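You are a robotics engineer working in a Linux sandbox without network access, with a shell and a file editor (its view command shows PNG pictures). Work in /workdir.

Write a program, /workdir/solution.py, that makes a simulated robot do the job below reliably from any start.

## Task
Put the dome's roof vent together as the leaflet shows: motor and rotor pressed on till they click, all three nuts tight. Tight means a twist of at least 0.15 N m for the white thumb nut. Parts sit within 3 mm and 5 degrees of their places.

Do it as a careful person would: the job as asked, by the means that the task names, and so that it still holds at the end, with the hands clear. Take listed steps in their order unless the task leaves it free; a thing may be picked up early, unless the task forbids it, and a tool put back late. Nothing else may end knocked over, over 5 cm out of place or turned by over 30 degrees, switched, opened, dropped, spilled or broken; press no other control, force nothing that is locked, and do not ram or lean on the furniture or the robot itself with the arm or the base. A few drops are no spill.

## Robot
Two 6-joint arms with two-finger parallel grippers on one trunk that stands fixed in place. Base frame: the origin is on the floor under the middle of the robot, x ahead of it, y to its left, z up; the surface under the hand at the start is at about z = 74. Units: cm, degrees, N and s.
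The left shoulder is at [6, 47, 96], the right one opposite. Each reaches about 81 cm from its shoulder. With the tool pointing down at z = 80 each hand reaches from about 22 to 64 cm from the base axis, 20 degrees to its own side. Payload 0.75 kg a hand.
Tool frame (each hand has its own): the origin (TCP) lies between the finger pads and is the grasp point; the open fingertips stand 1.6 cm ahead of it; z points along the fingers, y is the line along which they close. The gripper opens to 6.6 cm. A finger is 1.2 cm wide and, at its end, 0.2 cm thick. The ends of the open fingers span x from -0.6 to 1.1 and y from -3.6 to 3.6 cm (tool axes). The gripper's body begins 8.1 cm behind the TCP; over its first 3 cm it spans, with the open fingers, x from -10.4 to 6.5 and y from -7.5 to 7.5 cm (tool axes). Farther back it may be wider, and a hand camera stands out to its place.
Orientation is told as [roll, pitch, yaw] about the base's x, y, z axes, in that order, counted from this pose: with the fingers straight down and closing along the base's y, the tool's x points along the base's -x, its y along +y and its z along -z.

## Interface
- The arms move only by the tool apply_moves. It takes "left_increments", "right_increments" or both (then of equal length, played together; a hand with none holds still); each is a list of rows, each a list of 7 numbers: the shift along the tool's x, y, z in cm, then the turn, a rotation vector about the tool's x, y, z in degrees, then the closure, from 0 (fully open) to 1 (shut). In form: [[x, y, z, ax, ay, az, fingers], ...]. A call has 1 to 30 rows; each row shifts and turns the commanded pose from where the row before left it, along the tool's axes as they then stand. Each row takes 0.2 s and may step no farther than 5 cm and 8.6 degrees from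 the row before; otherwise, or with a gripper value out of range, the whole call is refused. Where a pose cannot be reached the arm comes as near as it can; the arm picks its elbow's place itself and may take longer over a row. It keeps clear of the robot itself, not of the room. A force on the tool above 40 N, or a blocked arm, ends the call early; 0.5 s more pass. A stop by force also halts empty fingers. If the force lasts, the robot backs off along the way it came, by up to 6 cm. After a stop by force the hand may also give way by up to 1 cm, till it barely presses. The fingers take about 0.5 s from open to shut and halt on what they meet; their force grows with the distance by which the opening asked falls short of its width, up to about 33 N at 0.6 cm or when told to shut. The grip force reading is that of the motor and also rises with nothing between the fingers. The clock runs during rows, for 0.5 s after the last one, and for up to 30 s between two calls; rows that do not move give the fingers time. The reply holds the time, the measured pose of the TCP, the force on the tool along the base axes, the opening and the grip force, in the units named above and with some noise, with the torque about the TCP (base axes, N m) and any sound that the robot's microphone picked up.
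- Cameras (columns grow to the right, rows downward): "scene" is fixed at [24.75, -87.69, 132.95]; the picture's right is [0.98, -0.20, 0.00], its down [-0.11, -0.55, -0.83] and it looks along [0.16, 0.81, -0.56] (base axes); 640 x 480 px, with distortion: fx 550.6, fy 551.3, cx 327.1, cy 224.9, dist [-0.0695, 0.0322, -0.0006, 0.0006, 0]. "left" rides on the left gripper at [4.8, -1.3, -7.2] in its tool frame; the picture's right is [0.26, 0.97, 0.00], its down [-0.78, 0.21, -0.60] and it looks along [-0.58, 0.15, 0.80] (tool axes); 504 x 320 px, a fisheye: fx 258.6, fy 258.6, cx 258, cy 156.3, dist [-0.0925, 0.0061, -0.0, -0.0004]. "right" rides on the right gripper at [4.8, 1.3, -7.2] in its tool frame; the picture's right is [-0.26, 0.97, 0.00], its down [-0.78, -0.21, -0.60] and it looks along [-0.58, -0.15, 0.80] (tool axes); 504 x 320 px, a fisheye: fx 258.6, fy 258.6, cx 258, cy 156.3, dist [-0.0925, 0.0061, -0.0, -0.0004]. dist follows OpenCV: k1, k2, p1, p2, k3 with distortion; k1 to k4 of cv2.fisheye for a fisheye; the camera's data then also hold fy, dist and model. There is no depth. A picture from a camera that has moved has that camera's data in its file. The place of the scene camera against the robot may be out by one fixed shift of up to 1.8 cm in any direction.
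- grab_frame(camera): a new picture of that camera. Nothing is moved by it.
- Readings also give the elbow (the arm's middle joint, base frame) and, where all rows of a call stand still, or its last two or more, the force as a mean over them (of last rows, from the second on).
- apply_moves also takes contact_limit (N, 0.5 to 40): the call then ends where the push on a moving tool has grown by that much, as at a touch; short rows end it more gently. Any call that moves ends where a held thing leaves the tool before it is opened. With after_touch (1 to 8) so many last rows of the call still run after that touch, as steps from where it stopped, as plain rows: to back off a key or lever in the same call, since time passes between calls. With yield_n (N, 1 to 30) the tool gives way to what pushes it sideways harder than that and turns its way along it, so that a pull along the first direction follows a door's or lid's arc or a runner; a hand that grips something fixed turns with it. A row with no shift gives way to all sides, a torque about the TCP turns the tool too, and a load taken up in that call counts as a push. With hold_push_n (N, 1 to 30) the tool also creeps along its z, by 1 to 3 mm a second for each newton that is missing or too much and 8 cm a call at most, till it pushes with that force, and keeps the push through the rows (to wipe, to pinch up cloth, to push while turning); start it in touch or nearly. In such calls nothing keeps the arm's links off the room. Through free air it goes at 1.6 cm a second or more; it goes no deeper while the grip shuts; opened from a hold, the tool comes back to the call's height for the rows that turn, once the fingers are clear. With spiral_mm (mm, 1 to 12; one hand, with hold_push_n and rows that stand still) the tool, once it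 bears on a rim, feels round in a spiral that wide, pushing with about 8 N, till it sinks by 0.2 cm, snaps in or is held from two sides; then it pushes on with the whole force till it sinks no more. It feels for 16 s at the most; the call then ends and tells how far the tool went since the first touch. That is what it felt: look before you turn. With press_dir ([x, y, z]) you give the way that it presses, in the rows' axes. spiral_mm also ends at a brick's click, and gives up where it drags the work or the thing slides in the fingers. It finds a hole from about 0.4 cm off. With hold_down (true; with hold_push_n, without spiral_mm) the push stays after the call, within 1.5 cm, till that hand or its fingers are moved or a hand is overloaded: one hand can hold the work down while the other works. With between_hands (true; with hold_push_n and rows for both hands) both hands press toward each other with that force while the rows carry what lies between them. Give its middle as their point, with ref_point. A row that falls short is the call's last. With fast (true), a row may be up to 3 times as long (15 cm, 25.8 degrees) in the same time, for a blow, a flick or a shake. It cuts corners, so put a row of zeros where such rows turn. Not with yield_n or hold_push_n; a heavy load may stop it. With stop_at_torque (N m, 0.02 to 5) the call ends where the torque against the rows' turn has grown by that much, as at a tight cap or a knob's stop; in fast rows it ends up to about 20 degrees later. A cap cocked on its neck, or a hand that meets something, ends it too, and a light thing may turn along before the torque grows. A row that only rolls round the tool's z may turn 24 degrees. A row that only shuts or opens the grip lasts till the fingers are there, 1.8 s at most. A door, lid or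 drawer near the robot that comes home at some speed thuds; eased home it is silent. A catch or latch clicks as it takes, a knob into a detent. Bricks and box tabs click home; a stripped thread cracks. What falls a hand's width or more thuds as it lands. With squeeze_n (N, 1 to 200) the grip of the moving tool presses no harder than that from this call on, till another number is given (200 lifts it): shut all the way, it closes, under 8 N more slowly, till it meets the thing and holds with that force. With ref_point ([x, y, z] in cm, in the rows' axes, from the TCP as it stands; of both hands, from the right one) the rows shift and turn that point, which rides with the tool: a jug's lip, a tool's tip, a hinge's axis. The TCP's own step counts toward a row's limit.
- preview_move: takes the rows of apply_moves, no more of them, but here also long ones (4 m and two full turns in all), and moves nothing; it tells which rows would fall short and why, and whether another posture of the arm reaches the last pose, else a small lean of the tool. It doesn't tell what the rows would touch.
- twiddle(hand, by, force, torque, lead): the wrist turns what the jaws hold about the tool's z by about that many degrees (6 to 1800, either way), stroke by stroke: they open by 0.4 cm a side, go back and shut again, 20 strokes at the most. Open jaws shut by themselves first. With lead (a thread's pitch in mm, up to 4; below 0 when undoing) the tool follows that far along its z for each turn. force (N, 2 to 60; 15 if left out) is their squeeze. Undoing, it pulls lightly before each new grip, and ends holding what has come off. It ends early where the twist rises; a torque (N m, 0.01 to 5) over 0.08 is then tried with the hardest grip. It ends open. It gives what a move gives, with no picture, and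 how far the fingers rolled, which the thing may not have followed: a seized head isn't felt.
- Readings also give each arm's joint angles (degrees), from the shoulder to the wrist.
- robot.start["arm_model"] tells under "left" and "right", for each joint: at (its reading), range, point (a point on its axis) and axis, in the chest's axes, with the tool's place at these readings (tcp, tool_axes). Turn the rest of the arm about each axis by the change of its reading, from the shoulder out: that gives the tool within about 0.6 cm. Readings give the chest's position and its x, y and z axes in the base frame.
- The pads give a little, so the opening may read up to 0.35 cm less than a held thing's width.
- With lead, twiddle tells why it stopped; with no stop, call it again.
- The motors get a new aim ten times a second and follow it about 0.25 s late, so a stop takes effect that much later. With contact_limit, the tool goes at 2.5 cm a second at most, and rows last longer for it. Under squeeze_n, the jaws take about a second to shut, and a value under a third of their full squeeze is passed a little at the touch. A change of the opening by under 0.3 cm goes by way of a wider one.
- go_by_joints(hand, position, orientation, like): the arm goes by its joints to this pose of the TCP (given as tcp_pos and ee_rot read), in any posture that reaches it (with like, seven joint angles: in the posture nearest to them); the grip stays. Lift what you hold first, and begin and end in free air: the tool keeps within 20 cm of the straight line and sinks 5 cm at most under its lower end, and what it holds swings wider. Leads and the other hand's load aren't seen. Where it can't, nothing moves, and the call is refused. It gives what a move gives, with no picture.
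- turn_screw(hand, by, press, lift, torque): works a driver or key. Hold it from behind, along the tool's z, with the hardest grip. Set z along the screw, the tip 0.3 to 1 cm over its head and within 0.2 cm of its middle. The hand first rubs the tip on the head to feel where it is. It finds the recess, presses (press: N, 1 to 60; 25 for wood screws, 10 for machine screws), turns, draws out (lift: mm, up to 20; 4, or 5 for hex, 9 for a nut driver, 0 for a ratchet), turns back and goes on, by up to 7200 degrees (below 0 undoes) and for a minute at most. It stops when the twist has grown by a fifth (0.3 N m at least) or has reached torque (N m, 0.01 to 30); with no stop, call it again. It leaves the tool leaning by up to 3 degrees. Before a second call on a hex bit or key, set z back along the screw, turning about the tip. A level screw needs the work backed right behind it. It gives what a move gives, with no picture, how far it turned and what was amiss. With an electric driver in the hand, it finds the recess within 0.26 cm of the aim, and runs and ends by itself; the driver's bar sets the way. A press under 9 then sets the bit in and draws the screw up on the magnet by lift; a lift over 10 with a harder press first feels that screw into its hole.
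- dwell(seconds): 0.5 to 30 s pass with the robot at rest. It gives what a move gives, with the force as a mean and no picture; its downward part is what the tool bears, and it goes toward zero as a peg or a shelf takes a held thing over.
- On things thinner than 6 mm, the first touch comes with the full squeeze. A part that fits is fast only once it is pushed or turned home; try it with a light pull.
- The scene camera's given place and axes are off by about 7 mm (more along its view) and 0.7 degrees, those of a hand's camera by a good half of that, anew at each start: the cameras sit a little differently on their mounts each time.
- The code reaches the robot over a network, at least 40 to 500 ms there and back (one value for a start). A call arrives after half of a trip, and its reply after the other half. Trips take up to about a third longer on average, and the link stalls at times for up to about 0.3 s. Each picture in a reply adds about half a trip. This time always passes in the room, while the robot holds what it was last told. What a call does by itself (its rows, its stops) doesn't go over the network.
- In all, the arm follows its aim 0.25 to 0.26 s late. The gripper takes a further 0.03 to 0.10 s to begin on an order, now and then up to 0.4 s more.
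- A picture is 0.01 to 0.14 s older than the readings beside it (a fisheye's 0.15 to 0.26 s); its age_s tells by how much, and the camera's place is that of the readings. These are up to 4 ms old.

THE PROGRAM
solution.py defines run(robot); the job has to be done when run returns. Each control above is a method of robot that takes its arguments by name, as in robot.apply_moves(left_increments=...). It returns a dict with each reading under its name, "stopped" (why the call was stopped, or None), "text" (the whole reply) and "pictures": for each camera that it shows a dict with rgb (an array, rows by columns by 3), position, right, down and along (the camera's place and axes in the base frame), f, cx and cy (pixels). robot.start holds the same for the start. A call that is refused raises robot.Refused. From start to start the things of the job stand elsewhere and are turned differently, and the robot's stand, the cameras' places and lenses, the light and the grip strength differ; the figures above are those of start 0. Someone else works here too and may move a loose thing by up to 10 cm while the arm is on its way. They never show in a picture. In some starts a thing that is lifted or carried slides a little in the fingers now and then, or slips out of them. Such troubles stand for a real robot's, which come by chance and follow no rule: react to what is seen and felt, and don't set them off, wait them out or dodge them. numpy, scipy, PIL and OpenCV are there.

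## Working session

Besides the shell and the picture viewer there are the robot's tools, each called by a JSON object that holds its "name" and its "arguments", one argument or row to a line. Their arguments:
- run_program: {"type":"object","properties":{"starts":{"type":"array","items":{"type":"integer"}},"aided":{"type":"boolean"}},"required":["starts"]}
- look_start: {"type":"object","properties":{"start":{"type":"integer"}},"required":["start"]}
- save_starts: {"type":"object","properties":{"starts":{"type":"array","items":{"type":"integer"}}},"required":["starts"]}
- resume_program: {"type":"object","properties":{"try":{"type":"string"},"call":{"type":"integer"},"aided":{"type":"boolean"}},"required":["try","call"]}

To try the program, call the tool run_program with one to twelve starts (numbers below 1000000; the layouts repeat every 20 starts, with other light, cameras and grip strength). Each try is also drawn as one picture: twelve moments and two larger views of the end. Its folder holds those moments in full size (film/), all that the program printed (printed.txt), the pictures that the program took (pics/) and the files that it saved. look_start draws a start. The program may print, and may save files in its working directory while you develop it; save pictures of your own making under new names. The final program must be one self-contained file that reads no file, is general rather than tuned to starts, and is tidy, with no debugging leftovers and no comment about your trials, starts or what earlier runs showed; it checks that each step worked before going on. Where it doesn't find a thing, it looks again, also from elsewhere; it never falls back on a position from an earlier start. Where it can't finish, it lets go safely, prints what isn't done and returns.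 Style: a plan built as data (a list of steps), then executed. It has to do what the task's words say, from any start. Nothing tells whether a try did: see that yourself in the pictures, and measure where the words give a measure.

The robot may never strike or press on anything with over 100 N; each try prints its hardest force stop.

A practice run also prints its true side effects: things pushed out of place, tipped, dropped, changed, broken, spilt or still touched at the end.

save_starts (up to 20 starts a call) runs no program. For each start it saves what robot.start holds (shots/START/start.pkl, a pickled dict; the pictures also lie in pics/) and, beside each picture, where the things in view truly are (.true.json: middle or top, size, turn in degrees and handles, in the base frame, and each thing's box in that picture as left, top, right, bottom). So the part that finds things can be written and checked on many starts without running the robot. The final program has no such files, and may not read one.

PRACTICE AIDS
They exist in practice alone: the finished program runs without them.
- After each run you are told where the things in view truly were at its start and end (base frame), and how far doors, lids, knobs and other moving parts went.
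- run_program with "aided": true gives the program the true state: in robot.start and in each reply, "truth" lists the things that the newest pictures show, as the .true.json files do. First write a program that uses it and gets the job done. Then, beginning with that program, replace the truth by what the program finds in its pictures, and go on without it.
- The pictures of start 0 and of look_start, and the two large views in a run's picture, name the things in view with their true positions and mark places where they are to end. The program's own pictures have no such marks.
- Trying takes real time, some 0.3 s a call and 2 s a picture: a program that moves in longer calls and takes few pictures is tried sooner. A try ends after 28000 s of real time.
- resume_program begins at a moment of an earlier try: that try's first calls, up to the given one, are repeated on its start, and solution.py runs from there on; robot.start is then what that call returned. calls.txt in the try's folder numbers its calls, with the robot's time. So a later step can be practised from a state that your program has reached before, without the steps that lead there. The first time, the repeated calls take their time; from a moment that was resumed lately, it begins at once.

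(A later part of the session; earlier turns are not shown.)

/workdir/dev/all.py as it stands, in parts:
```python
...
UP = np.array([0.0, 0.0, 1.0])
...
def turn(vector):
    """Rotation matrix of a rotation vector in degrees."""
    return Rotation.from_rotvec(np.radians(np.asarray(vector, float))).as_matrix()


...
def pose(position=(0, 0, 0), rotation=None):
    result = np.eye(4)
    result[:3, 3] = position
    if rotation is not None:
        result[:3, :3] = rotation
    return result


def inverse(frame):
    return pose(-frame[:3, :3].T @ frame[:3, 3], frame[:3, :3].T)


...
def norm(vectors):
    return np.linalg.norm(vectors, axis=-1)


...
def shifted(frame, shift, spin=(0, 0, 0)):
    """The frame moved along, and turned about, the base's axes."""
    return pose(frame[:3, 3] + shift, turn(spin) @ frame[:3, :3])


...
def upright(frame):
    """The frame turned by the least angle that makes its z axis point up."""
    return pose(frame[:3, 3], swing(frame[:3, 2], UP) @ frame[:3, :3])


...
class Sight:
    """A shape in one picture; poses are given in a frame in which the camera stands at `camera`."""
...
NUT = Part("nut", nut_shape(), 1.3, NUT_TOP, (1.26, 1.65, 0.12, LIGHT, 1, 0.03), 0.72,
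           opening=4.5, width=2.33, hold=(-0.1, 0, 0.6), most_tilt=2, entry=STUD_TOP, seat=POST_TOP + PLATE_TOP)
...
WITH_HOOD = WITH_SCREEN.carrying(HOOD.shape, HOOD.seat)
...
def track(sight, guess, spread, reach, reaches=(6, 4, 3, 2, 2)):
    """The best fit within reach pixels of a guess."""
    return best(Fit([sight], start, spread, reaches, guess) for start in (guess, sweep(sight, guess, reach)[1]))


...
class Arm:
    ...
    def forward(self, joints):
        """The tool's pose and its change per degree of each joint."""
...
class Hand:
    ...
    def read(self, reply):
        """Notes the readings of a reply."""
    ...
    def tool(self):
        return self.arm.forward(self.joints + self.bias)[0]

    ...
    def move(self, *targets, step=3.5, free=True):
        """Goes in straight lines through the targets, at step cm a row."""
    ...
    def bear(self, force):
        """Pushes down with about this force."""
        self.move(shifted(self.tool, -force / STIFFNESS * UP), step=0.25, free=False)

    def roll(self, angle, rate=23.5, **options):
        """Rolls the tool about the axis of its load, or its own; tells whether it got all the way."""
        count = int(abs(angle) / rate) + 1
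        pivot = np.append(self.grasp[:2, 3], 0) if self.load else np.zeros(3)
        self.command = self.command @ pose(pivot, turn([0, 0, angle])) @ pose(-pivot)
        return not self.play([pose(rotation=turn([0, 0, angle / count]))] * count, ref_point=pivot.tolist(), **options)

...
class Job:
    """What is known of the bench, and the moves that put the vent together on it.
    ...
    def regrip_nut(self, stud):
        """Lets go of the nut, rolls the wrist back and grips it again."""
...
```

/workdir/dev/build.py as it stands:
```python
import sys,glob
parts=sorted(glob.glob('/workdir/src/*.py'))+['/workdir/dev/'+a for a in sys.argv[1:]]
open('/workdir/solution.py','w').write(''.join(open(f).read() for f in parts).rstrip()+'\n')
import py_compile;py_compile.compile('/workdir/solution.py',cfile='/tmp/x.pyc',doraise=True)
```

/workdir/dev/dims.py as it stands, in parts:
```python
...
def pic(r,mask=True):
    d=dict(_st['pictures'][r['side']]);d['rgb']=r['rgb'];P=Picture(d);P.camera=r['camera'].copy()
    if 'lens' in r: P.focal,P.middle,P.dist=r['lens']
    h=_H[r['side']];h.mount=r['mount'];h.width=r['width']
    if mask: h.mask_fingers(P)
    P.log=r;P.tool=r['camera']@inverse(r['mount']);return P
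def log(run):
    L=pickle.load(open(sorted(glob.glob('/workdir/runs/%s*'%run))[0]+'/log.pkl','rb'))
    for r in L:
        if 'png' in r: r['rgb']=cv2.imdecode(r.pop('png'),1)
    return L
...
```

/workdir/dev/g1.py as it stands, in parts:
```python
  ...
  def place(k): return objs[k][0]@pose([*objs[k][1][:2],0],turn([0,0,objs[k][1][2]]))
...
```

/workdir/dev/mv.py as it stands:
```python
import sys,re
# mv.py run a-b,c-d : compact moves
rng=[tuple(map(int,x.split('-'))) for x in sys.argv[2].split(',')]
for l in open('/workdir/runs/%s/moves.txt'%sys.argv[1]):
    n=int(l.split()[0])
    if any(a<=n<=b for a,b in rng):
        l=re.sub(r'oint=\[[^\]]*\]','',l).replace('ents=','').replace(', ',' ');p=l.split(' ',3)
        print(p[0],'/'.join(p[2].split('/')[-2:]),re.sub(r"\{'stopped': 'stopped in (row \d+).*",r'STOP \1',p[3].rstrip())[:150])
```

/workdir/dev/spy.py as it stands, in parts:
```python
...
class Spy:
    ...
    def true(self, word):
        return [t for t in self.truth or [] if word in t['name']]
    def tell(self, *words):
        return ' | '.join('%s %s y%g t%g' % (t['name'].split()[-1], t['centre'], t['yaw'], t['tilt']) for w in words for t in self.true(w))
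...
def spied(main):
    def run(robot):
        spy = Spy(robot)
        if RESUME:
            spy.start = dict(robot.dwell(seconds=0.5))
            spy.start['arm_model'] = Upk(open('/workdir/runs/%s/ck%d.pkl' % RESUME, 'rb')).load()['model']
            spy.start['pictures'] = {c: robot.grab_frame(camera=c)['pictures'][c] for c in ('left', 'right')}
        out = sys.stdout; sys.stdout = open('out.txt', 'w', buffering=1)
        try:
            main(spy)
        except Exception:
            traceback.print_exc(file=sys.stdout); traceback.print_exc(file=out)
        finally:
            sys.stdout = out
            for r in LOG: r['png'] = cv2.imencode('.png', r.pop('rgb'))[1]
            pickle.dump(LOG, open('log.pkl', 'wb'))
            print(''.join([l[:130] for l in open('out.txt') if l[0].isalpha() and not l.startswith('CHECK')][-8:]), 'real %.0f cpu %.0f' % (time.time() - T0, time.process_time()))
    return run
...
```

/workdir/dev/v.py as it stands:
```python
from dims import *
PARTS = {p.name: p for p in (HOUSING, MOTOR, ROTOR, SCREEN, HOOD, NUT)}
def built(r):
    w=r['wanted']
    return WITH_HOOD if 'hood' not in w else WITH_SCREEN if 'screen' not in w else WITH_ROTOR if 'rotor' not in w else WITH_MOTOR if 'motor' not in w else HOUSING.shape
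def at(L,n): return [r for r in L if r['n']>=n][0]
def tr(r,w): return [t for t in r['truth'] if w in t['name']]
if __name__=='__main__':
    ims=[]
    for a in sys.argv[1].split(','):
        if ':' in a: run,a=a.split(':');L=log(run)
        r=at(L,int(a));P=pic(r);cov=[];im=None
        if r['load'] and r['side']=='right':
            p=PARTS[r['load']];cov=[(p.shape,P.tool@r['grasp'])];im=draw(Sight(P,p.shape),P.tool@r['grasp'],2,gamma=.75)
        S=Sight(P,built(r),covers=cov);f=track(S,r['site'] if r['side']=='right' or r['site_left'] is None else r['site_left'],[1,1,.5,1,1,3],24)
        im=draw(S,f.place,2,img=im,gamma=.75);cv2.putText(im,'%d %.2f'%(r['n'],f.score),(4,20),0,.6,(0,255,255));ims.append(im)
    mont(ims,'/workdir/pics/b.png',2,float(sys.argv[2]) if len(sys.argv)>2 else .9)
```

View /workdir/pics/b.png

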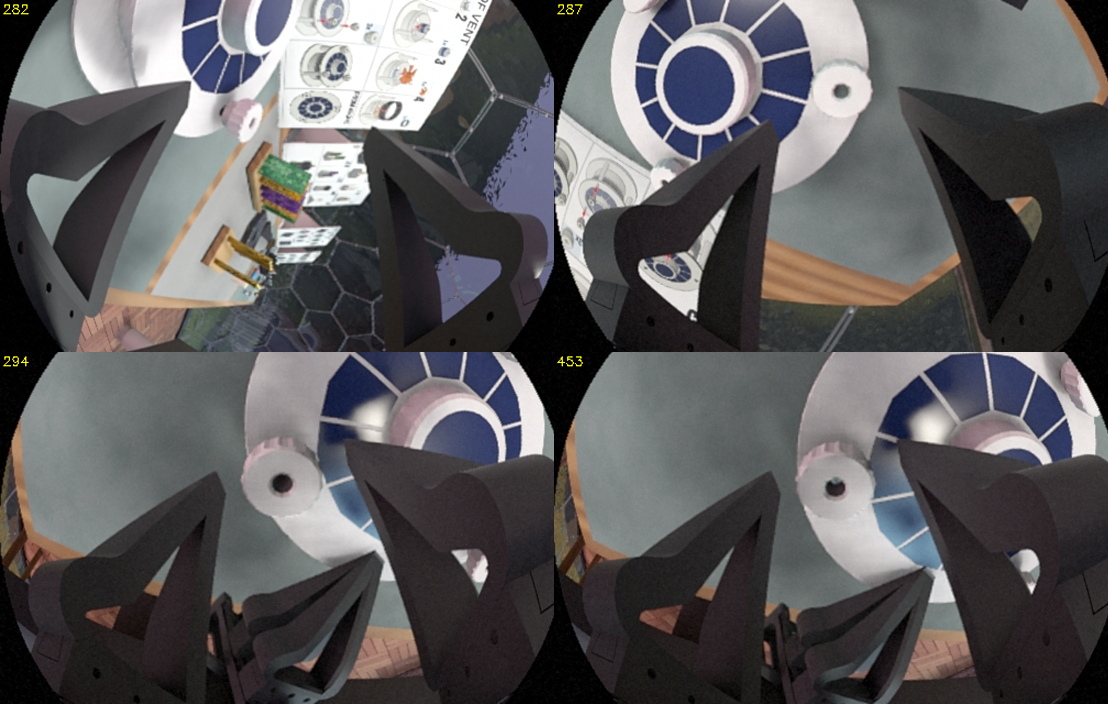

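```bash
cd /workdir; python3 dev/mv.py 027_start44 298-308,326-335,354-361; sed -n '150,153p;283,285p' runs/027_start44/calls.txt | cut -c1-200; grep CHECK runs/027_start44/out.txt; cd dev; cat > t20.py <<'EOF'
from v import *
for r in log(sys.argv[1]):
    if r['n']>int(sys.argv[2]) and r['side']=='right':
        P=pic(r);f=track(Sight(P,WITH_HOOD),upright(r['site']),[1,1,.5,1,1,4],24)
        print(r['n'],r['site'][:3,3].round(2),f.place[:3,3].round(2),np.degrees(f.place[:2,2]).round(1),round(f.score,2),f.error.round(2),P.tool[:3,3].round(2))
EOF
python3 t20.py 027 270
```

```text
298 bear/move r 1 [44.15 -11.01 83.17] [0.0 3.4 121.5] F [10.8 5.9 -0.4] T [-0.12 -0.09 -0.03] w 2.22 30.6
299 regrip_nut/grip r 1 [43.37 -10.49 83.09] [0.0 2.8 122.2] F [6.8 7.4 -1.3] T [-0.14 0.03 0.01] w 4.52 0.1
300 regrip_nut/roll r 4  [43.25 -10.49 83.11] [2.6 -0.2 -149.4] F [7.0 5.9 -0.7] T [-0.15 0.12 0.0] w 4.52 0.1
302 settle/move r 1 [42.74 -10.33 83.47] [1.6 -1.6 -148.5] F [-7.0 -6.9 -1.5] T [0.06 -0.15 -0.01] w 4.52 0.0
303 settle/move r 1 [42.94 -10.45 83.52] [1.6 -1.5 -148.6] F [-7.8 -7.2 -0.2] T [0.16 -0.11 0.0] w 4.52 0.1
304 settle/move r 1 [43.22 -10.5 83.59] [1.6 -1.5 -148.9] F [-8.1 -6.7 -0.2] T [0.17 -0.08 -0.02] w 4.52 0.1
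305 settle/move r 1 [43.34 -10.62 83.61] [2.1 -1.3 -149.2] F [-3.9 -3.2 2.0] T [-0.05 0.09 0.02] w 4.52 0.1
306 settle/move r 1 [43.4 -10.69 83.56] [2.1 -1.4 -149.3] F [-3.7 -4.3 2.1] T [-0.05 0.14 -0.04] w 4.52 0.0
307 settle/move r 1 [43.5 -10.73 83.56] [2.1 -1.3 -149.5] F [-2.5 -2.1 2.2] T [-0.09 0.17 -0.03] w 4.52 0.2
308 regrip_nut/grip r 1 [43.59 -10.9 83.44] [2.2 -1.6 -149.7] F [-4.9 -4.9 4.3] T [0.2 0.04 -0.03] w 2.23 30.9
326 bear/move r 1 [43.73 -10.55 83.37] [0.9 2.1 112.5] F [-0.7 3.4 -1.0] T [0.12 -0.06 0.05] w 2.23 31.0
327 regrip_nut/grip r 1 [44.07 -10.82 83.28] [0.5 2.5 112.1] F [5.4 6.5 -0.9] T [-0.06 0.17 0.0] w 4.54 0.0
328 regrip_nut/roll r 5  [44.13 -10.93 83.29] [2.3 -0.9 -150.6] F [3.3 4.3 -0.9] T [-0.05 -0.01 0.03] w 4.54 0.1
330 settle/move r 1 [43.71 -11.23 83.56] [2.3 -1.8 -149.8] F [8.3 7.7 -2.6] T [0.11 -0.17 0.01] w 4.54 0.0
331 settle/move r 1 [43.71 -11.0 83.24] [2.3 -1.9 -149.8] F [-7.0 -7.3 0.2] T [-0.01 -0.01 0.02] w 4.54 0.0
332 settle/trim r 1 [43.98 -10.93 83.19] [2.0 -1.4 -150.0] F [6.3 6.1 -0.6] T [-0.16 0.09 0.04] w 4.54 0.0
333 settle/move r 1 [43.92 -10.8 83.98] [2.4 -1.0 -149.6] F [0.6 -1.0 -4.4] T [0.14 -0.08 0.02] w 4.54 0.1
334 settle/move r 1 [43.52 -11.37 82.97] [2.5 -2.8 -150.3] F [1.5 1.4 2.6] T [-0.14 0.05 0.01] w 4.54 0.1
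335 settle/move r 1 [43.91 -10.55 83.73] [1.8 -0.8 -150.0] F [0.5 0.4 -2.5] T [-0.12 0.1 -0.04] w 4.54 0.0
354 bear/move r 1 [43.94 -10.5 83.7] [1.5 -0.8 -118.6] F [4.2 6.9 3.7] T [-0.18 0.12 -0.06] w 2.22 30.9
355 regrip_nut/grip r 1 [43.94 -10.51 83.7] [1.5 -0.8 -118.6] F [1.7 3.5 -0.2] T [-0.07 0.16 -0.04] w 4.52 0.0
356 regrip_nut/roll r 14  [44.2 -10.76 83.72] [1.9 0.2 -150.2] F [0.9 0.4 -0.9] T [0.01 -0.02 0.0] w 4.52 0.1
358 settle/move r 1 [43.62 -10.88 83.16] [2.0 -2.1 -149.9] F [-7.4 -7.9 -0.4] T [0.07 -0.13 0.03] w 4.52 0.0
360 regrip_nut/grip r 1 [43.61 -10.87 83.14] [2.1 -2.1 -150.0] F [-4.8 -6.6 2.8] T [0.24 0.04 0.03] w 2.38 30.6
361 bear/move r 1 [43.62 -10.88 83.13] [2.0 -1.9 -149.5] F [1.7 5.0 13.9] T [-0.13 0.18 -0.02] w 2.38 30.6
150 172.4 s apply_moves
151 172.6 s grab_frame
152 173.9 s dwell
153 174.1 s grab_frame
283 336.4 s apply_moves
284 337.7 s apply_moves
285 340.2 s apply_moves
CHECK 5 154 t 0 real 169 lag [-0.  -2.5 -0.   0.1 -0.6 -0.1  0.3  0.   0.8  0.4 -0.1  0.1]
CHECK 6 198 t 231.8 real 255 lag [-0.2 -2.5  0.5  0.  -1.  -0.3  0.2 -0.   1.4  0.6 -0.5 -0. ]
CHECK 7 244 t 281.9 real 338 lag [-0.1 -2.6  0.5  0.2 -0.9 -0.3  0.2 -0.   1.3  0.6 -0.4 -0.1]
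CHECK 8 275 t 320.7 real 400 lag [-0.2 -2.4  0.2  0.1 -0.7 -0.4  0.1  0.2  1.2  0.5 -0.3 -0.2]
275 [ 47.27 -15.69  74.  ] [ 47.08 -15.65  74.08] [ 0.4 -0.4] 0.81 [0.02 0.02 0.02 0.21 0.15 0.18] [ 43.4  -21.07  86.87]
277 [ 47.21 -15.83  74.03] [ 46.72 -15.7   74.04] [-0.1 -0.3] 0.85 [0.03 0.03 0.02 0.19 0.22 0.14] [44.68 -9.43 87.07]
287 [ 46.69 -15.82  74.02] [ 46.99 -15.85  74.15] [-1.7  0. ] 0.84 [0.03 0.03 0.02 0.19 0.22 0.14] [44.21 -9.53 86.74]
289 [ 46.27 -15.88  74.02] [ 46.32 -15.95  74.  ] [-0.5  0.6] 0.75 [0.04 0.02 0.02 0.21 0.31 0.16] [43.9  -9.51 86.72]
294 [ 46.1  -15.72  73.99] [ 46.11 -15.8   73.98] [-0.4  0.3] 0.72 [0.04 0.02 0.02 0.21 0.28 0.17] [43.02 -9.6  83.24]
301 [ 45.97 -15.72  73.98] [ 45.9  -16.07  73.85] [ 1.4 -0.1] 0.73 [0.04 0.03 0.02 0.23 0.32 0.18] [42.99 -9.45 83.08]
329 [ 46.47 -16.04  73.99] [ 46.53 -15.97  74.01] [ 0.6 -0. ] 0.75 [0.03 0.02 0.02 0.18 0.25 0.16] [44.29 -9.87 83.35]
357 [ 46.76 -15.96  74.02] [ 46.8  -15.88  74.01] [ 0.2 -0. ] 0.77 [0.03 0.02 0.02 0.18 0.25 0.15] [44.47 -9.71 83.78]
359 [ 46.88 -15.88  74.01] [ 46.83 -15.93  74.05] [0. 0.] 0.74 [0.04 0.02 0.02 0.19 0.26 0.16] [43.95 -9.82 83.18]
366 [ 46.84 -15.92  74.02] [ 46.79 -15.91  73.98] [0.1 0.1] 0.75 [0.03 0.02 0.02 0.18 0.24 0.15] [ 44.29 -10.1   82.99]
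374 [ 46.82 -15.87  74.  ] [ 46.9  -15.8   73.99] [-0. -0.] 0.77 [0.03 0.02 0.02 0.18 0.23 0.14] [ 44.33 -10.12  83.23]
384 [ 46.9  -15.82  74.  ] [ 46.9  -15.82  74.  ] [0. 0.] 0.75 [0.03 0.02 0.02 0.19 0.24 0.16] [44.37 -9.9  82.81]
394 [ 46.91 -15.81  74.  ] [ 46.96 -15.75  74.  ] [-0. -0.] 0.75 [0.03 0.02 0.02 0.18 0.25 0.15] [44.4  -9.85 82.99]
407 [ 46.95 -15.76  74.  ] [ 46.95 -15.83  74.02] [-0.1 -0. ] 0.73 [0.04 0.02 0.02 0.21 0.28 0.17] [44.08 -9.62 82.75]
429 [ 46.91 -15.85  74.01] [ 46.73 -16.03  74.  ] [0.  0.1] 0.75 [0.03 0.02 0.02 0.19 0.24 0.16] [44.39 -9.86 82.77]
453 [ 46.74 -16.    74.  ] [ 45.87 -16.05  74.  ] [0.  0.1] 0.52 [0.05 0.03 0.02 0.27 0.36 0.29] [44.32 -9.58 82.99]
```

```bash
cd /workdir; cat > dev/x20.py <<'EOF'
RESUME=('027_start44',8)
def main(robot):
    job=Job(robot);L,R=job.left,job.right
    def st(tag):
        r=robot.dwell(seconds=0.6);L.read(r);R.read(r);robot.grab_frame(camera='right')
        print(tag,'L',r['left_tcp_pos'],r['left_ee_rot'],r['left_ft_force'],'R',r['right_tcp_pos'],r['right_ee_rot'],r['right_ft_force'],round(R.twist,2),robot.tell('housing'),[t['yaw'] for t in robot.true('nut')])
    st('a')
    for h in (L,R): h.command=h.arm.forward(h.joints)[0];h.opening=0
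    R.load=NUT;R.grasp=pose([.3,0,2.1])
    for f in (15,30):
        L.bear(f);st('bear%d'%f)
        R.bear(1);tw=[]
        for i in range(14):
            R.roll(0.9);tw.append(round(R.twist,2))
        print(tw);st('wrung')
    R.roll(60);st('fast')
run=spied(main)
EOF
python3 dev/build.py spy.py x20.py
```

```text
(no output)
```

{"name": "resume_program", "arguments": {
  "try": "027_start44",
  "call": 403,
  "aided": true
}}

```text
start 44: the program ran to its end; ended at 538 s after 48 calls; force stops 0; side effects: wv nut is still touched; wv hood is still touched; picture: runs/028_start44/film.png
truly, at the start (base frame, cm): vent housing middle [48.2, -14.2, 77.8], turned -90.0 degrees; insect screen middle [52.7, -33.6, 75.4], turned -91.0 degrees; solar hood middle [50.7, 5.8, 75.0], turned -90.0 degrees; fan motor middle [28.0, -18.3, 75.7], turned -65.0 degrees; fan rotor middle [34.7, -35.8, 75.0], turned -119.0 degrees; white thumb nut middle [39.8, -1.0, 74.8], turned -95.0 degrees; white thumb nut middle [32.0, 1.0, 74.8], turned -80.0 degrees; white thumb nut middle [31.4, -5.7, 74.8], turned -67.0 degrees; brass post middle [35.7, -59.2, 79.8], turned -90.0 degrees; brass post middle [40.7, -59.2, 79.8], turned -90.0 degrees; green mosaic pane middle [54.7, -52.9, 79.4], turned 0.0 degrees; yellow mosaic pane middle [54.7, -56.5, 79.4], turned 0.0 degrees; brass post middle [35.7, -64.2, 79.8], turned -90.0 degrees; brass post middle [40.7, -64.2, 79.8], turned -90.0 degrees; vent leaflet middle [72.0, -31.2, 87.3], turned -90.0 degrees; purple mosaic pane middle [54.7, -60.1, 79.4], turned 0.0 degrees
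truly, at the end (base frame, cm): vent housing middle [46.5, -16.6, 77.8], turned -95.0 degrees; insect screen middle [46.5, -16.6, 78.8], turned -86.0 degrees; solar hood middle [46.5, -16.5, 81.2], turned -95.0 degrees; fan motor middle [46.5, -16.6, 76.5], turned -76.0 degrees; fan rotor middle [46.5, -16.5, 78.3], turned -117.0 degrees; white thumb nut middle [42.6, -22.1, 82.0], turned 74.0 degrees; white thumb nut middle [43.6, -10.4, 81.5], turned -23.0 degrees; white thumb nut middle [53.2, -17.2, 82.0], turned 114.0 degrees; vent leaflet middle [72.0, -31.2, 87.3], turned -90.0 degrees; green mosaic pane middle [54.7, -52.9, 79.4], turned 0.0 degrees; brass post middle [40.7, -59.2, 79.8], turned -90.0 degrees; brass post middle [35.7, -59.2, 79.8], turned -90.0 degrees; yellow mosaic pane middle [54.7, -56.5, 79.4], turned 0.0 degrees
truly, parts that move: dome door turns from 0 (shut) to 95 (open) degrees: 0 at the start, 0 to 0 on the way, 0 at the end
a L [38.62, -16.15, 81.85] [69.2, 1.4, -120.5] [0.2, 0.0, 0.2] R [43.63, -10.68, 82.69] [3.0, -0.3, 169.6] [-2.5, -1.7, 1.0] -0.06bear15 L [38.69, -16.47, 81.85] [70.0, 0.9, -120.5] [-4.5, 11.2, 7.1] R [43.64, -10.69, 82.69] [3.1, -0.3, 169.6] [-1.6, -1.8, 0.0wrung L [38.73, -16.54, 81.86] [70.2, 0.9, -120.4] [-2.6, 6.6, 5.0] R [43.63, -10.67, 82.68] [2.8, 0.4, 158.1] [1.6, 1.6, 2.2] 0.0bear30 L [38.92, -17.04, 81.88] [72.1, 0.4, -120.4] [-6.1, 13.4, 11.8] R [43.64, -10.68, 82.68] [2.8, 0.4, 158.0] [0.5, 0.9, 3.0] wrung L [38.94, -17.12, 81.89] [72.2, 0.3, -120.4] [-2.9, 8.3, 9.6] R [43.65, -10.66, 82.66] [2.3, 0.8, 146.7] [3.4, 2.8, 4.1] 0.1fast L [38.92, -17.16, 81.91] [72.3, 0.3, -120.4] [-2.3, 4.6, 8.3] R [43.9, -10.62, 82.67] [0.3, 2.3, 86.7] [-4.0, -5.3, 0.7] 0.13 real 596 cpu 1
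```

```bash
cd /workdir; cat runs/028*/out.txt | cut -c1-260
```

```text
[(False, array([ 4.91,  1.25, -7.21])), (False, array([ 5.12, -1.4 , -7.12]))]
a L [38.62, -16.15, 81.85] [69.2, 1.4, -120.5] [0.2, 0.0, 0.2] R [43.63, -10.68, 82.69] [3.0, -0.3, 169.6] [-2.5, -1.7, 1.0] -0.06 housing [46.5, -16.5, 77.8] y-95 t0 [74.0, 33.0, 114.0]
bear15 L [38.69, -16.47, 81.85] [70.0, 0.9, -120.5] [-4.5, 11.2, 7.1] R [43.64, -10.69, 82.69] [3.1, -0.3, 169.6] [-1.6, -1.8, 0.0] -0.04 housing [46.5, -16.5, 77.8] y-95 t0 [74.0, 33.0, 114.0]
[0.08, 0.15, 0.14, 0.14, 0.14, 0.13, 0.15, 0.11, 0.15, 0.16, 0.18, 0.2, 0.17, 0.19]
wrung L [38.73, -16.54, 81.86] [70.2, 0.9, -120.4] [-2.6, 6.6, 5.0] R [43.63, -10.67, 82.68] [2.8, 0.4, 158.1] [1.6, 1.6, 2.2] 0.08 housing [46.5, -16.5, 77.8] y-95 t0 [74.0, 21.0, 115.0]
bear30 L [38.92, -17.04, 81.88] [72.1, 0.4, -120.4] [-6.1, 13.4, 11.8] R [43.64, -10.68, 82.68] [2.8, 0.4, 158.0] [0.5, 0.9, 3.0] 0.11 housing [46.5, -16.5, 77.8] y-95 t0 [74.0, 21.0, 115.0]
[0.08, 0.21, 0.15, 0.17, 0.17, 0.2, 0.15, 0.2, 0.18, 0.21, 0.2, 0.21, 0.15, 0.23]
wrung L [38.94, -17.12, 81.89] [72.2, 0.3, -120.4] [-2.9, 8.3, 9.6] R [43.65, -10.66, 82.66] [2.3, 0.8, 146.7] [3.4, 2.8, 4.1] 0.12 housing [46.5, -16.5, 77.8] y-95 t0 [74.0, 10.0, 115.0]
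fast L [38.92, -17.16, 81.91] [72.3, 0.3, -120.4] [-2.3, 4.6, 8.3] R [43.9, -10.62, 82.67] [0.3, 2.3, 86.7] [-4.0, -5.3, 0.7] 0.13 housing [46.5, -16.6, 77.8] y-95 t0 [74.0, -23.0, 114.0]
```

```bash
cd /workdir; cat > dev/x20.py <<'EOF'
RESUME=('027_start44',8)
def main(robot):
    job=Job(robot);L,R=job.left,job.right
    def st(tag):
        r=robot.dwell(seconds=0.5);L.read(r);R.read(r);robot.grab_frame(camera='right');t=robot.true('nut')[1]
        print(tag,'L',r['left_ft_force'][2],'R',r['right_tcp_pos'][2],r['right_ee_rot'][2],r['right_ft_force'],r['right_width'],'dwell',round(R.twist,2),robot.true('housing')[0]['yaw'],t['yaw'],t['foot_top_z'],r.get('heard'))
    for h in (L,R): h.command=h.arm.forward(h.joints)[0];h.opening=0
    R.load=NUT;R.grasp=pose([.3,0,2.1])
    L.bear(45);R.bear(1)
    for i in range(14):
        R.roll(20,2.5);a=R.twist;tw=[]
        for k in range(3): R.roll(.7);tw.append(round(R.twist,2))
        st('%.2f %s'%(a,tw))
run=spied(main)
EOF
python3 dev/build.py spy.py x20.py
```

```text
(no output)
```

{"name": "resume_program", "arguments": {
  "try": "027_start44",
  "call": 403,
  "aided": true
}}

```text
start 44: the program ran to its end; ended at 498 s after 4 calls; force stops 0; side effects: wv nut is still touched; wv hood is still touched; picture: runs/029_start44/film.png
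truly, at the start (base frame, cm): vent housing middle [48.2, -14.2, 77.8], turned -90.0 degrees; insect screen middle [52.7, -33.6, 75.4], turned -91.0 degrees; solar hood middle [50.7, 5.8, 75.0], turned -90.0 degrees; fan motor middle [28.0, -18.3, 75.7], turned -65.0 degrees; fan rotor middle [34.7, -35.8, 75.0], turned -119.0 degrees; white thumb nut middle [39.8, -1.0, 74.8], turned -95.0 degrees; white thumb nut middle [32.0, 1.0, 74.8], turned -80.0 degrees; white thumb nut middle [31.4, -5.7, 74.8], turned -67.0 degrees; brass post middle [35.7, -59.2, 79.8], turned -90.0 degrees; brass post middle [40.7, -59.2, 79.8], turned -90.0 degrees; green mosaic pane middle [54.7, -52.9, 79.4], turned 0.0 degrees; yellow mosaic pane middle [54.7, -56.5, 79.4], turned 0.0 degrees; brass post middle [35.7, -64.2, 79.8], turned -90.0 degrees; brass post middle [40.7, -64.2, 79.8], turned -90.0 degrees; vent leaflet middle [72.0, -31.2, 87.3], turned -90.0 degrees; purple mosaic pane middle [54.7, -60.1, 79.4], turned 0.0 degrees
truly, at the end (base frame, cm): vent housing middle [46.5, -16.5, 77.8], turned -95.0 degrees; insect screen middle [46.5, -16.4, 78.8], turned -86.0 degrees; solar hood middle [46.5, -16.4, 81.2], turned -95.0 degrees; fan motor middle [46.5, -16.5, 76.5], turned -76.0 degrees; fan rotor middle [46.5, -16.4, 78.3], turned -117.0 degrees; white thumb nut middle [42.6, -22.0, 82.0], turned 74.0 degrees; white thumb nut middle [43.6, -10.3, 81.5], turned 33.0 degrees; white thumb nut middle [53.3, -17.0, 82.0], turned 114.0 degrees; vent leaflet middle [72.0, -31.2, 87.3], turned -90.0 degrees; green mosaic pane middle [54.7, -52.9, 79.4], turned 0.0 degrees; yellow mosaic pane middle [54.7, -56.5, 79.4], turned 0.0 degrees; brass post middle [40.7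, -59.2, 79.8], turned -90.0 degrees; brass post middle [35.7, -59.2, 79.8], turned -90.0 degrees
Traceback (most recent call last):
  File "solution.py", line 1549, in run
    main(spy)
    ~~~~^^^^^
  File "solution.py", line 1567, in main
    L.bear(45);R.bear(1)
    ~~~~~~^^^^
  File "solution.py", line 806, in bear
    self.move(shifted(self.tool, -force / STIFFNESS * UP), step=0.25, free=False)
    ~~~~~~~~~^^^^^^^^^^^^^^^^^^^^^^^^^^^^^^^^^^^^^^^^^^^^^^^^^^^^^^^^^^^^^^^^^^^^
  File "solution.py", line 778, in move
    self.follow(path[1:], free)
    ~~~~~~~~~~~^^^^^^^^^^^^^^^^
  File "solution.py", line 763, in follow
    self.send(commands[1:])
    ~~~~~~~~~^^^^^^^^^^^^^^
  File "solution.py", line 754, in send
    raise Trouble(f"the {self.side} hand was stopped ({reason})")
<run_path>.Trouble: the left hand was stopped (left hand out of reach, approached as far as the arm can)
Traceback (most recent call last):
```

```bash
cd /workdir; cat runs/029*/out.txt | cut -c1-260; sed -i 's/l\[:130\] for l in/l[:130].rstrip() + "\\n" for l in/; s/\[-8:\]), /[-5:]), /' dev/spy.py
```

```text
[(False, array([ 4.9 ,  1.26, -7.21])), (False, array([ 5.14, -1.41, -7.11]))]
   ! 279 498.0 apply_moves {'left hand out of reach, approached as far as the arm can': 'row 9 (row 9: joint 2 at its end (1 is at the shoulder); short by 0.4 cm and 0.0 degrees)'}
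Traceback (most recent call last):
  File "solution.py", line 1549, in run
    main(spy)
    ~~~~^^^^^
  File "solution.py", line 1567, in main
    L.bear(45);R.bear(1)
    ~~~~~~^^^^
  File "solution.py", line 806, in bear
    self.move(shifted(self.tool, -force / STIFFNESS * UP), step=0.25, free=False)
    ~~~~~~~~~^^^^^^^^^^^^^^^^^^^^^^^^^^^^^^^^^^^^^^^^^^^^^^^^^^^^^^^^^^^^^^^^^^^^
  File "solution.py", line 778, in move
    self.follow(path[1:], free)
    ~~~~~~~~~~~^^^^^^^^^^^^^^^^
  File "solution.py", line 763, in follow
    self.send(commands[1:])
    ~~~~~~~~~^^^^^^^^^^^^^^
  File "solution.py", line 754, in send
    raise Trouble(f"the {self.side} hand was stopped ({reason})")
<run_path>.Trouble: the left hand was stopped (left hand out of reach, approached as far as the arm can)
```

```bash
cd /workdir; sed -i 's/L.bear(45);/w=pose([0,0,-20]);L.move(L.tool@w@pose(rotation=turn([7*np.sign(L.tool[2,1]),0,0]))@inverse(w),step=.25,free=False);/' dev/x20.py; python3 dev/build.py spy.py x20.py
```

```text
(no output)
```

{"name": "resume_program", "arguments": {
  "try": "027_start44",
  "call": 403,
  "aided": true
}}

```text
start 44: the program ran to its end; ended at 596 s after 89 calls; force stops 0; side effects: wv nut is still touched; picture: runs/030_start44/film.png
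truly, at the start (base frame, cm): vent housing middle [48.2, -14.2, 77.8], turned -90.0 degrees; insect screen middle [52.7, -33.6, 75.4], turned -91.0 degrees; solar hood middle [50.7, 5.8, 75.0], turned -90.0 degrees; fan motor middle [28.0, -18.3, 75.7], turned -65.0 degrees; fan rotor middle [34.7, -35.8, 75.0], turned -119.0 degrees; white thumb nut middle [39.8, -1.0, 74.8], turned -95.0 degrees; white thumb nut middle [32.0, 1.0, 74.8], turned -80.0 degrees; white thumb nut middle [31.4, -5.7, 74.8], turned -67.0 degrees; brass post middle [35.7, -59.2, 79.8], turned -90.0 degrees; brass post middle [40.7, -59.2, 79.8], turned -90.0 degrees; green mosaic pane middle [54.7, -52.9, 79.4], turned 0.0 degrees; yellow mosaic pane middle [54.7, -56.5, 79.4], turned 0.0 degrees; brass post middle [35.7, -64.2, 79.8], turned -90.0 degrees; brass post middle [40.7, -64.2, 79.8], turned -90.0 degrees; vent leaflet middle [72.0, -31.2, 87.3], turned -90.0 degrees; purple mosaic pane middle [54.7, -60.1, 79.4], turned 0.0 degrees
truly, at the end (base frame, cm): vent housing middle [42.1, -18.1, 77.8], turned -123.0 degrees; insect screen middle [42.1, -18.1, 78.8], turned -114.0 degrees; solar hood middle [42.1, -18.0, 81.2], turned -123.0 degrees; fan motor middle [42.1, -18.1, 76.5], turned -104.0 degrees; fan rotor middle [42.2, -18.0, 78.3], turned -145.0 degrees; white thumb nut middle [36.0, -21.1, 82.0], turned 46.0 degrees; white thumb nut middle [42.5, -11.3, 81.5], turned -17.0 degrees; white thumb nut middle [47.8, -21.8, 82.0], turned 86.0 degrees; vent leaflet middle [72.0, -31.2, 87.3], turned -90.0 degrees; green mosaic pane middle [54.7, -52.9, 79.4], turned 0.0 degrees; brass post middle [40.7, -59.2, 79.8], turned -90.0 degrees; yellow mosaic pane middle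 [54.7, -56.5, 79.4], turned 0.0 degrees; brass post middle [35.7, -59.2, 79.8], turned -90.0 degrees
 real 236 cpu 1
```

```bash
cd /workdir; cat runs/030*/out.txt | cut -c1-200; head -1 runs/030*/moves.txt
```

```text
[(False, array([ 4.9 ,  1.26, -7.21])), (False, array([ 5.14, -1.41, -7.11]))]
0.32 [0.32, 0.24, 0.33] L 0.1 R 82.67 149.2 [-3.2, -4.7, 3.0] 2.38 dwell 0.2 -99.0 18.0 [80.6, 82.3] None
0.16 [0.28, 0.22, 0.31] L 0.6 R 82.66 127.1 [-6.1, -5.1, 0.1] 2.22 dwell 0.27 -99.0 17.0 [80.6, 82.3] None
0.40 [0.41, 0.2, 0.2] L -0.1 R 82.63 104.9 [-6.9, -8.1, -0.4] 2.26 dwell 0.21 -110.0 -1.0 [80.6, 82.3] None
0.24 [0.38, 0.37, 0.35] L -0.3 R 82.63 83.2 [-3.0, -5.5, 0.7] 2.32 dwell 0.31 -122.0 -16.0 [80.6, 82.3] None
0.11 [0.12, 0.12, 0.13] L -0.3 R 82.64 60.3 [-2.7, -4.1, 0.4] 2.24 dwell 0.07 -126.0 -20.0 [80.6, 82.3] None
0.18 [0.18, 0.13, -0.13] L 0.4 R 82.66 37.1 [2.3, 0.5, 2.7] 1.94 dwell -0.14 -128.0 -22.0 [80.6, 82.3] None
   ! 317 544.1 apply_moves {'stopped': 'stopped in row 9 (right hand): the held thing left the tool; the commanded pose is now the measured one'}
-0.01 [-0.01, 0.04, 0.01] L -0.1 R 82.62 16.0 [-1.5, -2.0, 0.0] 0.0 dwell 0.03 -124.0 -18.0 [80.6, 82.3] None
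-0.00 [0.01, -0.01, 0.01] L 0.5 R 82.65 -6.1 [2.5, 3.1, -0.1] 0.0 dwell 0.01 -124.0 -18.0 [80.6, 82.3] None
0.03 [0.02, 0.0, 0.0] L 0.1 R 82.59 -28.2 [2.9, 3.2, 0.5] 0.0 dwell 0.0 -124.0 -18.0 [80.6, 82.3] None
0.01 [0.01, -0.03, -0.02] L 0.8 R 82.28 -50.4 [6.6, 4.4, 0.0] 0.0 dwell 0.03 -123.0 -17.0 [80.6, 82.3] None
0.00 [-0.0, -0.02, 0.02] L -0.5 R 82.24 -72.6 [5.1, 4.8, -1.4] 0.0 dwell 0.0 -123.0 -17.0 [80.6, 82.3] None
-0.00 [0.02, -0.0, -0.01] L -0.4 R 82.24 -94.3 [5.8, 4.6, 0.2] 0.0 dwell 0.04 -123.0 -17.0 [80.6, 82.3] None
0.06 [0.02, 0.03, 0.07] L -0.6 R 82.25 -116.7 [5.8, 3.5, -0.6] 0.0 dwell 0.07 -123.0 -17.0 [80.6, 82.3] None
   ! 359 591.7 apply_moves {'right hand out of reach, approached as far as the arm can': 'row 8 (row 8: joint 6 at its end (1 is at the shoulder); short by 0.2 cm and 3.0 degrees)'}
0.01 [0.02, -0.01, -0.01] L 1.9 R 82.24 -132.2 [6.1, 6.4, 0.1] 0.0 dwell -0.02 -123.0 -17.0 [80.6, 82.3] None
279 498.4 run/main/move l ents=10 [39.37, -16.54, 83.36] [75.3, 1.1, -119.6] F [-2.6, 9.0, -3.4] T [-0.28, -0.26, -0.03] w 0.0 24.4 
```

```bash
cd /workdir; python3 dev/mv.py 027_start44 309-323,337-351,362-362,370-370,377-380,386-390 | awk '{printf "%s:%s/%s ", $1, $(NF-7), $(NF-3)}'; sed -i 's/turn(\[7\*np/turn([-7*np/; s/range(14)/range(12)/' dev/x20.py; python3 dev/build.py spy.py x20.py
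```

```text
309:2.9]/0.04] 310:2.9]/0.03] 311:2.7]/0.04] 312:3.8]/0.02] 313:2.2]/0.03] 314:2.2]/0.01] 315:3.5]/0.02] 316:3.4]/0.03] 317:3.7]/0.05] 318:3.4]/0.04] 319:4.0]/0.02] 320:3.8]/0.02] 321:3.6]/0.02] 322:3.6]/0.06] 323:4.5]/0.02] 337:-0.4]/0.03] 338:0.1]/0.05] 339:-0.2]/0.01] 340:-0.4]/0.06] 341:-0.6]/0.06] 342:-0.2]/0.04] 343:-0.9]/0.08] 344:0.2]/0.06] 345:-1.6]/0.07] 346:-0.2]/0.03] 347:-6.4]/0.08] 348:-7.0]/0.07] 349:-7.6]/0.1] 350:-7.4]/0.06] 351:-6.4]/0.01] 362:13.9]/0.03] 370:13.1]/0.04] 377:-0.2]/0.05] 378:0.4]/-0.02] 379:13.4]/-0.03] 380:12.3]/0.02] 386:-0.5]/0.0] 387:-0.1]/0.02] 388:10.0]/-0.04] 389:12.4]/0.01] 390:10.1]/-0.01] 
```

{"name": "resume_program", "arguments": {
  "try": "027_start44",
  "call": 403,
  "aided": true
}}

```text
start 44: the program ran to its end; ended at 581 s after 77 calls; force stops 0; side effects: wv hood is still touched; wv nut is still touched; picture: runs/031_start44/film.png
truly, at the start (base frame, cm): vent housing middle [48.2, -14.2, 77.8], turned -90.0 degrees; insect screen middle [52.7, -33.6, 75.4], turned -91.0 degrees; solar hood middle [50.7, 5.8, 75.0], turned -90.0 degrees; fan motor middle [28.0, -18.3, 75.7], turned -65.0 degrees; fan rotor middle [34.7, -35.8, 75.0], turned -119.0 degrees; white thumb nut middle [39.8, -1.0, 74.8], turned -95.0 degrees; white thumb nut middle [32.0, 1.0, 74.8], turned -80.0 degrees; white thumb nut middle [31.4, -5.7, 74.8], turned -67.0 degrees; brass post middle [35.7, -59.2, 79.8], turned -90.0 degrees; brass post middle [40.7, -59.2, 79.8], turned -90.0 degrees; green mosaic pane middle [54.7, -52.9, 79.4], turned 0.0 degrees; yellow mosaic pane middle [54.7, -56.5, 79.4], turned 0.0 degrees; brass post middle [35.7, -64.2, 79.8], turned -90.0 degrees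; brass post middle [40.7, -64.2, 79.8], turned -90.0 degrees; vent leaflet middle [72.0, -31.2, 87.3], turned -90.0 degrees; purple mosaic pane middle [54.7, -60.1, 79.4], turned 0.0 degrees
truly, at the end (base frame, cm): vent housing middle [46.6, -16.4, 77.8], turned -97.0 degrees; insect screen middle [46.6, -16.4, 78.8], turned -89.0 degrees; solar hood middle [46.6, -16.3, 81.2], turned -97.0 degrees; fan motor middle [46.6, -16.4, 76.5], turned -78.0 degrees; fan rotor middle [46.7, -16.3, 78.3], turned -119.0 degrees; white thumb nut middle [42.5, -21.8, 82.0], turned 71.0 degrees; white thumb nut middle [44.0, -10.1, 81.5], turned -123.0 degrees; white thumb nut middle [53.3, -17.3, 82.0], turned 112.0 degrees; vent leaflet middle [72.0, -31.2, 87.3], turned -90.0 degrees; green mosaic pane middle [54.7, -52.9, 79.4], turned 0.0 degrees; brass post middle [40.7, -59.2, 79.8], turned -90.0 degrees; brass post middle [35.7, -59.2, 79.8], turned -90.0 degrees; yellow mosaic pane middle [54.7, -56.5, 79.4], turned 0.0 degrees
 real 263 cpu 1
```

```bash
cd /workdir; cat runs/031*/out.txt | cut -c1-200; head -1 runs/031*/moves.txt
```

```text
[(False, array([ 4.9 ,  1.26, -7.21])), (False, array([ 5.14, -1.41, -7.11]))]
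0.21 [0.16, 0.18, 0.17] L 9.7 R 82.65 149.1 [-6.4, -2.7, 8.3] 2.38 dwell 0.12 -95.0 13.0 [80.6, 82.3] None
0.28 [0.26, 0.18, 0.29] L 9.5 R 82.66 126.9 [-12.9, -11.0, 6.3] 2.38 dwell 0.13 -95.0 -9.0 [80.6, 82.3] None
0.20 [0.17, 0.15, 0.16] L 10.8 R 82.62 104.6 [-7.8, -7.2, 6.1] 2.34 dwell 0.1 -96.0 -17.0 [80.6, 82.3] None
0.36 [0.24, 0.26, 0.28] L 9.4 R 82.62 82.6 [-7.2, -6.4, 5.2] 2.22 dwell 0.13 -96.0 -27.0 [80.6, 82.3] None
0.41 [0.31, 0.33, 0.34] L 9.3 R 82.6 60.5 [-13.3, -11.2, 4.0] 2.23 dwell 0.16 -96.0 -48.0 [80.6, 82.3] None
0.47 [0.35, 0.3, 0.3] L 9.5 R 82.62 39.0 [-13.1, -9.8, 3.5] 2.23 dwell 0.2 -96.0 -69.0 [80.6, 82.3] None
0.55 [0.37, 0.3, 0.34] L 9.9 R 82.57 17.0 [-8.4, -5.6, 6.8] 2.24 dwell 0.22 -96.0 -90.0 [80.6, 82.3] None
0.66 [0.44, 0.4, 0.4] L 9.5 R 82.58 -5.1 [-8.3, -5.8, 5.9] 2.26 dwell 0.27 -96.0 -111.0 [80.6, 82.3] None
0.32 [0.35, 0.35, 0.36] L 10.1 R 82.55 -27.2 [-1.9, 0.2, 6.6] 2.38 dwell 0.29 -96.0 -117.0 [80.6, 82.3] None
0.06 [0.09, 0.12, 0.16] L 9.5 R 82.51 -50.0 [2.2, 1.1, 9.4] 2.23 dwell 0.12 -96.0 -117.0 [80.6, 82.3] None
0.51 [0.43, 0.48, 0.45] L 10.9 R 82.47 -71.5 [-1.8, -3.3, 9.9] 2.32 dwell 0.36 -96.0 -121.0 [80.6, 82.3] None
0.47 [0.48, 0.5, 0.44] L 10.1 R 82.47 -93.3 [-11.6, -14.4, 6.9] 2.1 dwell 0.39 -97.0 -123.0 [80.6, 82.3] None
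279 498.2 run/main/move l ents=10 [38.46, -16.06, 81.84] [64.2, 1.9, -119.6] F [-1.8, 6.5, 10.4] T [0.02, -0.17, -0.02] w 0.0 24.4 
```

```bash
cd /workdir; cat > dev/x20.py <<'EOF'
RESUME=('027_start44',8)
def main(robot):
    job=Job(robot);L,R=job.left,job.right;job.turned[2]=2200
    def st(tag,n=4):
        d=[]
        for k in range(n):
            r=robot.dwell(seconds=[.5,1,2,3][k]);L.read(r);R.read(r);d.append(round(R.twist,2))
        robot.grab_frame(camera='right');t=min(robot.true('nut'),key=lambda t:norm(t['centre']-R.tool[:3,3]))
        print(tag,'L',r['left_ft_force'][2],'R',r['right_tcp_pos'][2],r['right_ee_rot'][2],r['right_ft_force'],r['right_width'],'dwell',d,robot.true('housing')[0]['yaw'],t['yaw'],r.get('heard'))
    for h in (L,R): h.command=h.arm.forward(h.joints)[0];h.opening=0
    R.load=NUT;R.grasp=pose([.3,0,2.1])
    w=pose([0,0,-20]);L.move(L.tool@w@pose(rotation=turn([-7*np.sign(L.tool[2,1]),0,0]))@inverse(w),step=.25,free=False)
    for i in range(7):
        job.regrip_nut(2);R.bear(0)
        R.roll(44,1.5);st('%.2f'%R.twist)
    L.move(shifted(L.tool,3*UP),step=.5);st('left off',2)
run=spied(main)
EOF
python3 dev/build.py spy.py x20.py
```

```text
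(no output)
```

{"name": "resume_program", "arguments": {
  "try": "027_start44",
  "call": 403,
  "aided": true
}}

```text
start 44: the program ran to its end; ended at 503 s after 9 calls; force stops 0; side effects: wv hood is still touched; picture: runs/032_start44/film.png
truly, at the start (base frame, cm): vent housing middle [48.2, -14.2, 77.8], turned -90.0 degrees; insect screen middle [52.7, -33.6, 75.4], turned -91.0 degrees; solar hood middle [50.7, 5.8, 75.0], turned -90.0 degrees; fan motor middle [28.0, -18.3, 75.7], turned -65.0 degrees; fan rotor middle [34.7, -35.8, 75.0], turned -119.0 degrees; white thumb nut middle [39.8, -1.0, 74.8], turned -95.0 degrees; white thumb nut middle [32.0, 1.0, 74.8], turned -80.0 degrees; white thumb nut middle [31.4, -5.7, 74.8], turned -67.0 degrees; brass post middle [35.7, -59.2, 79.8], turned -90.0 degrees; brass post middle [40.7, -59.2, 79.8], turned -90.0 degrees; green mosaic pane middle [54.7, -52.9, 79.4], turned 0.0 degrees; yellow mosaic pane middle [54.7, -56.5, 79.4], turned 0.0 degrees; brass post middle [35.7, -64.2, 79.8], turned -90.0 degrees; brass post middle [40.7, -64.2, 79.8], turned -90.0 degrees; vent leaflet middle [72.0, -31.2, 87.3], turned -90.0 degrees; purple mosaic pane middle [54.7, -60.1, 79.4], turned 0.0 degrees
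truly, at the end (base frame, cm): vent housing middle [46.4, -16.4, 77.8], turned -94.0 degrees; insect screen middle [46.4, -16.4, 78.8], turned -85.0 degrees; solar hood middle [46.4, -16.4, 81.2], turned -94.0 degrees; fan motor middle [46.4, -16.4, 76.5], turned -75.0 degrees; fan rotor middle [46.5, -16.3, 78.3], turned -116.0 degrees; white thumb nut middle [42.6, -22.0, 82.0], turned 75.0 degrees; white thumb nut middle [43.5, -10.3, 81.5], turned 34.0 degrees; white thumb nut middle [53.2, -16.9, 82.0], turned 115.0 degrees; vent leaflet middle [72.0, -31.2, 87.3], turned -90.0 degrees; green mosaic pane middle [54.7, -52.9, 79.4], turned 0.0 degrees; brass post middle [35.7, -59.2, 79.8], turned -90.0 degrees; brass post middle [40.7, -59.2, 79.8], turned -90.0 degrees; yellow mosaic pane middle [54.7, -56.5, 79.4], turned 0.0 degrees
Traceback (most recent call last):
  File "solution.py", line 1549, in run
    main(spy)
    ~~~~^^^^^
  File "solution.py", line 1572, in main
    job.regrip_nut(2);R.bear(0)
    ~~~~~~~~~~~~~~^^^
  File "solution.py", line 1331, in regrip_nut
    hand.settle(target, 0.15)
    ~~~~~~~~~~~^^^^^^^^^^^^^^
  File "solution.py", line 798, in settle
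    self.move(target, step=1.5)
    ~~~~~~~~~^^^^^^^^^^^^^^^^^^
  File "solution.py", line 778, in move
    self.follow(path[1:], free)
    ~~~~~~~~~~~^^^^^^^^^^^^^^^^
  File "solution.py", line 763, in follow
    self.send(commands[1:])
    ~~~~~~~~~^^^^^^^^^^^^^^
  File "solution.py", line 754, in send
    raise Trouble(f"the {self.side} hand was stopped ({reason})")
<run_path>.Trouble: the right hand was stopped (right hand out of reach, approached as far as the arm can)
Traceback (most recent call last):
```

```bash
cd /workdir; grep -v see_nut runs/032*/out.txt | cut -c1-200
```

```text
[(False, array([ 4.9 ,  1.26, -7.21])), (False, array([ 5.14, -1.41, -7.11]))]
   ! 284 502.8 apply_moves {'right hand out of reach, approached as far as the arm can': 'row 2 (row 2: joint 6 at its end (1 is at the shoulder); short by 0.4 cm and 5.0 degrees)'}
Traceback (most recent call last):
  File "solution.py", line 1549, in run
    main(spy)
    ~~~~^^^^^
  File "solution.py", line 1572, in main
    job.regrip_nut(2);R.bear(0)
    ~~~~~~~~~~~~~~^^^
  File "solution.py", line 1331, in regrip_nut
    hand.settle(target, 0.15)
    ~~~~~~~~~~~^^^^^^^^^^^^^^
  File "solution.py", line 798, in settle
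    self.move(target, step=1.5)
    ~~~~~~~~~^^^^^^^^^^^^^^^^^^
  File "solution.py", line 778, in move
    self.follow(path[1:], free)
    ~~~~~~~~~~~^^^^^^^^^^^^^^^^
  File "solution.py", line 763, in follow
    self.send(commands[1:])
    ~~~~~~~~~^^^^^^^^^^^^^^
  File "solution.py", line 754, in send
    raise Trouble(f"the {self.side} hand was stopped ({reason})")
<run_path>.Trouble: the right hand was stopped (right hand out of reach, approached as far as the arm can)
```

```bash
cd /workdir; grep "^ *[0-9]* see_nut" runs/032*/out.txt | cut -c1-200; python3 dev/mv.py 032_start44 279-290
```

```text
   283 see_nut [-3.4  -5.87  6.55] y0.0 t[-0.1  0.8] 0.87/104 0.59/77  TRUE [43.5, -10.3, 81.5] y34 t0 | [46.4, -16.4, 77.8] y-94 t0 
279 main/move l 10 [38.46 -16.06 81.84] [64.2 1.9 -119.6] F [-1.8 6.5 10.4] T [0.02 -0.17 -0.02] w 0.0 24.4
280 bear/move r 1 [43.47 -10.76 82.8] [3.4 -1.1 170.4] F [-6.9 -6.2 -8.6] T [0.34 -0.28 0.08] w 2.39 31.1
281 regrip_nut/grip r 1 [43.62 -10.77 83.17] [3.4 -1.5 170.4] F [-5.9 -5.6 -1.4] T [0.07 -0.16 -0.02] w 4.48 0.1
282 regrip_nut/roll r 2  [43.65 -10.76 83.18] [1.8 -3.2 -151.3] F [2.2 0.5 -0.3] T [-0.09 0.11 0.01] w 4.48 0.1
284 settle/move r 17 [42.91 -11.42 82.27] [1.6 -3.8 -140.2] F [8.8 8.1 -0.2] T [-0.09 0.11 -0.01] w 4.49 0.2 {'right hand out of reach approached as far as the arm ca
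```

```bash
cd /workdir; sed -i 's/for h in (L,R): h.command/for h in (L,R): h.read(robot.start);h.command/' dev/x20.py; python3 dev/build.py spy.py x20.py
```

```text
(no output)
```

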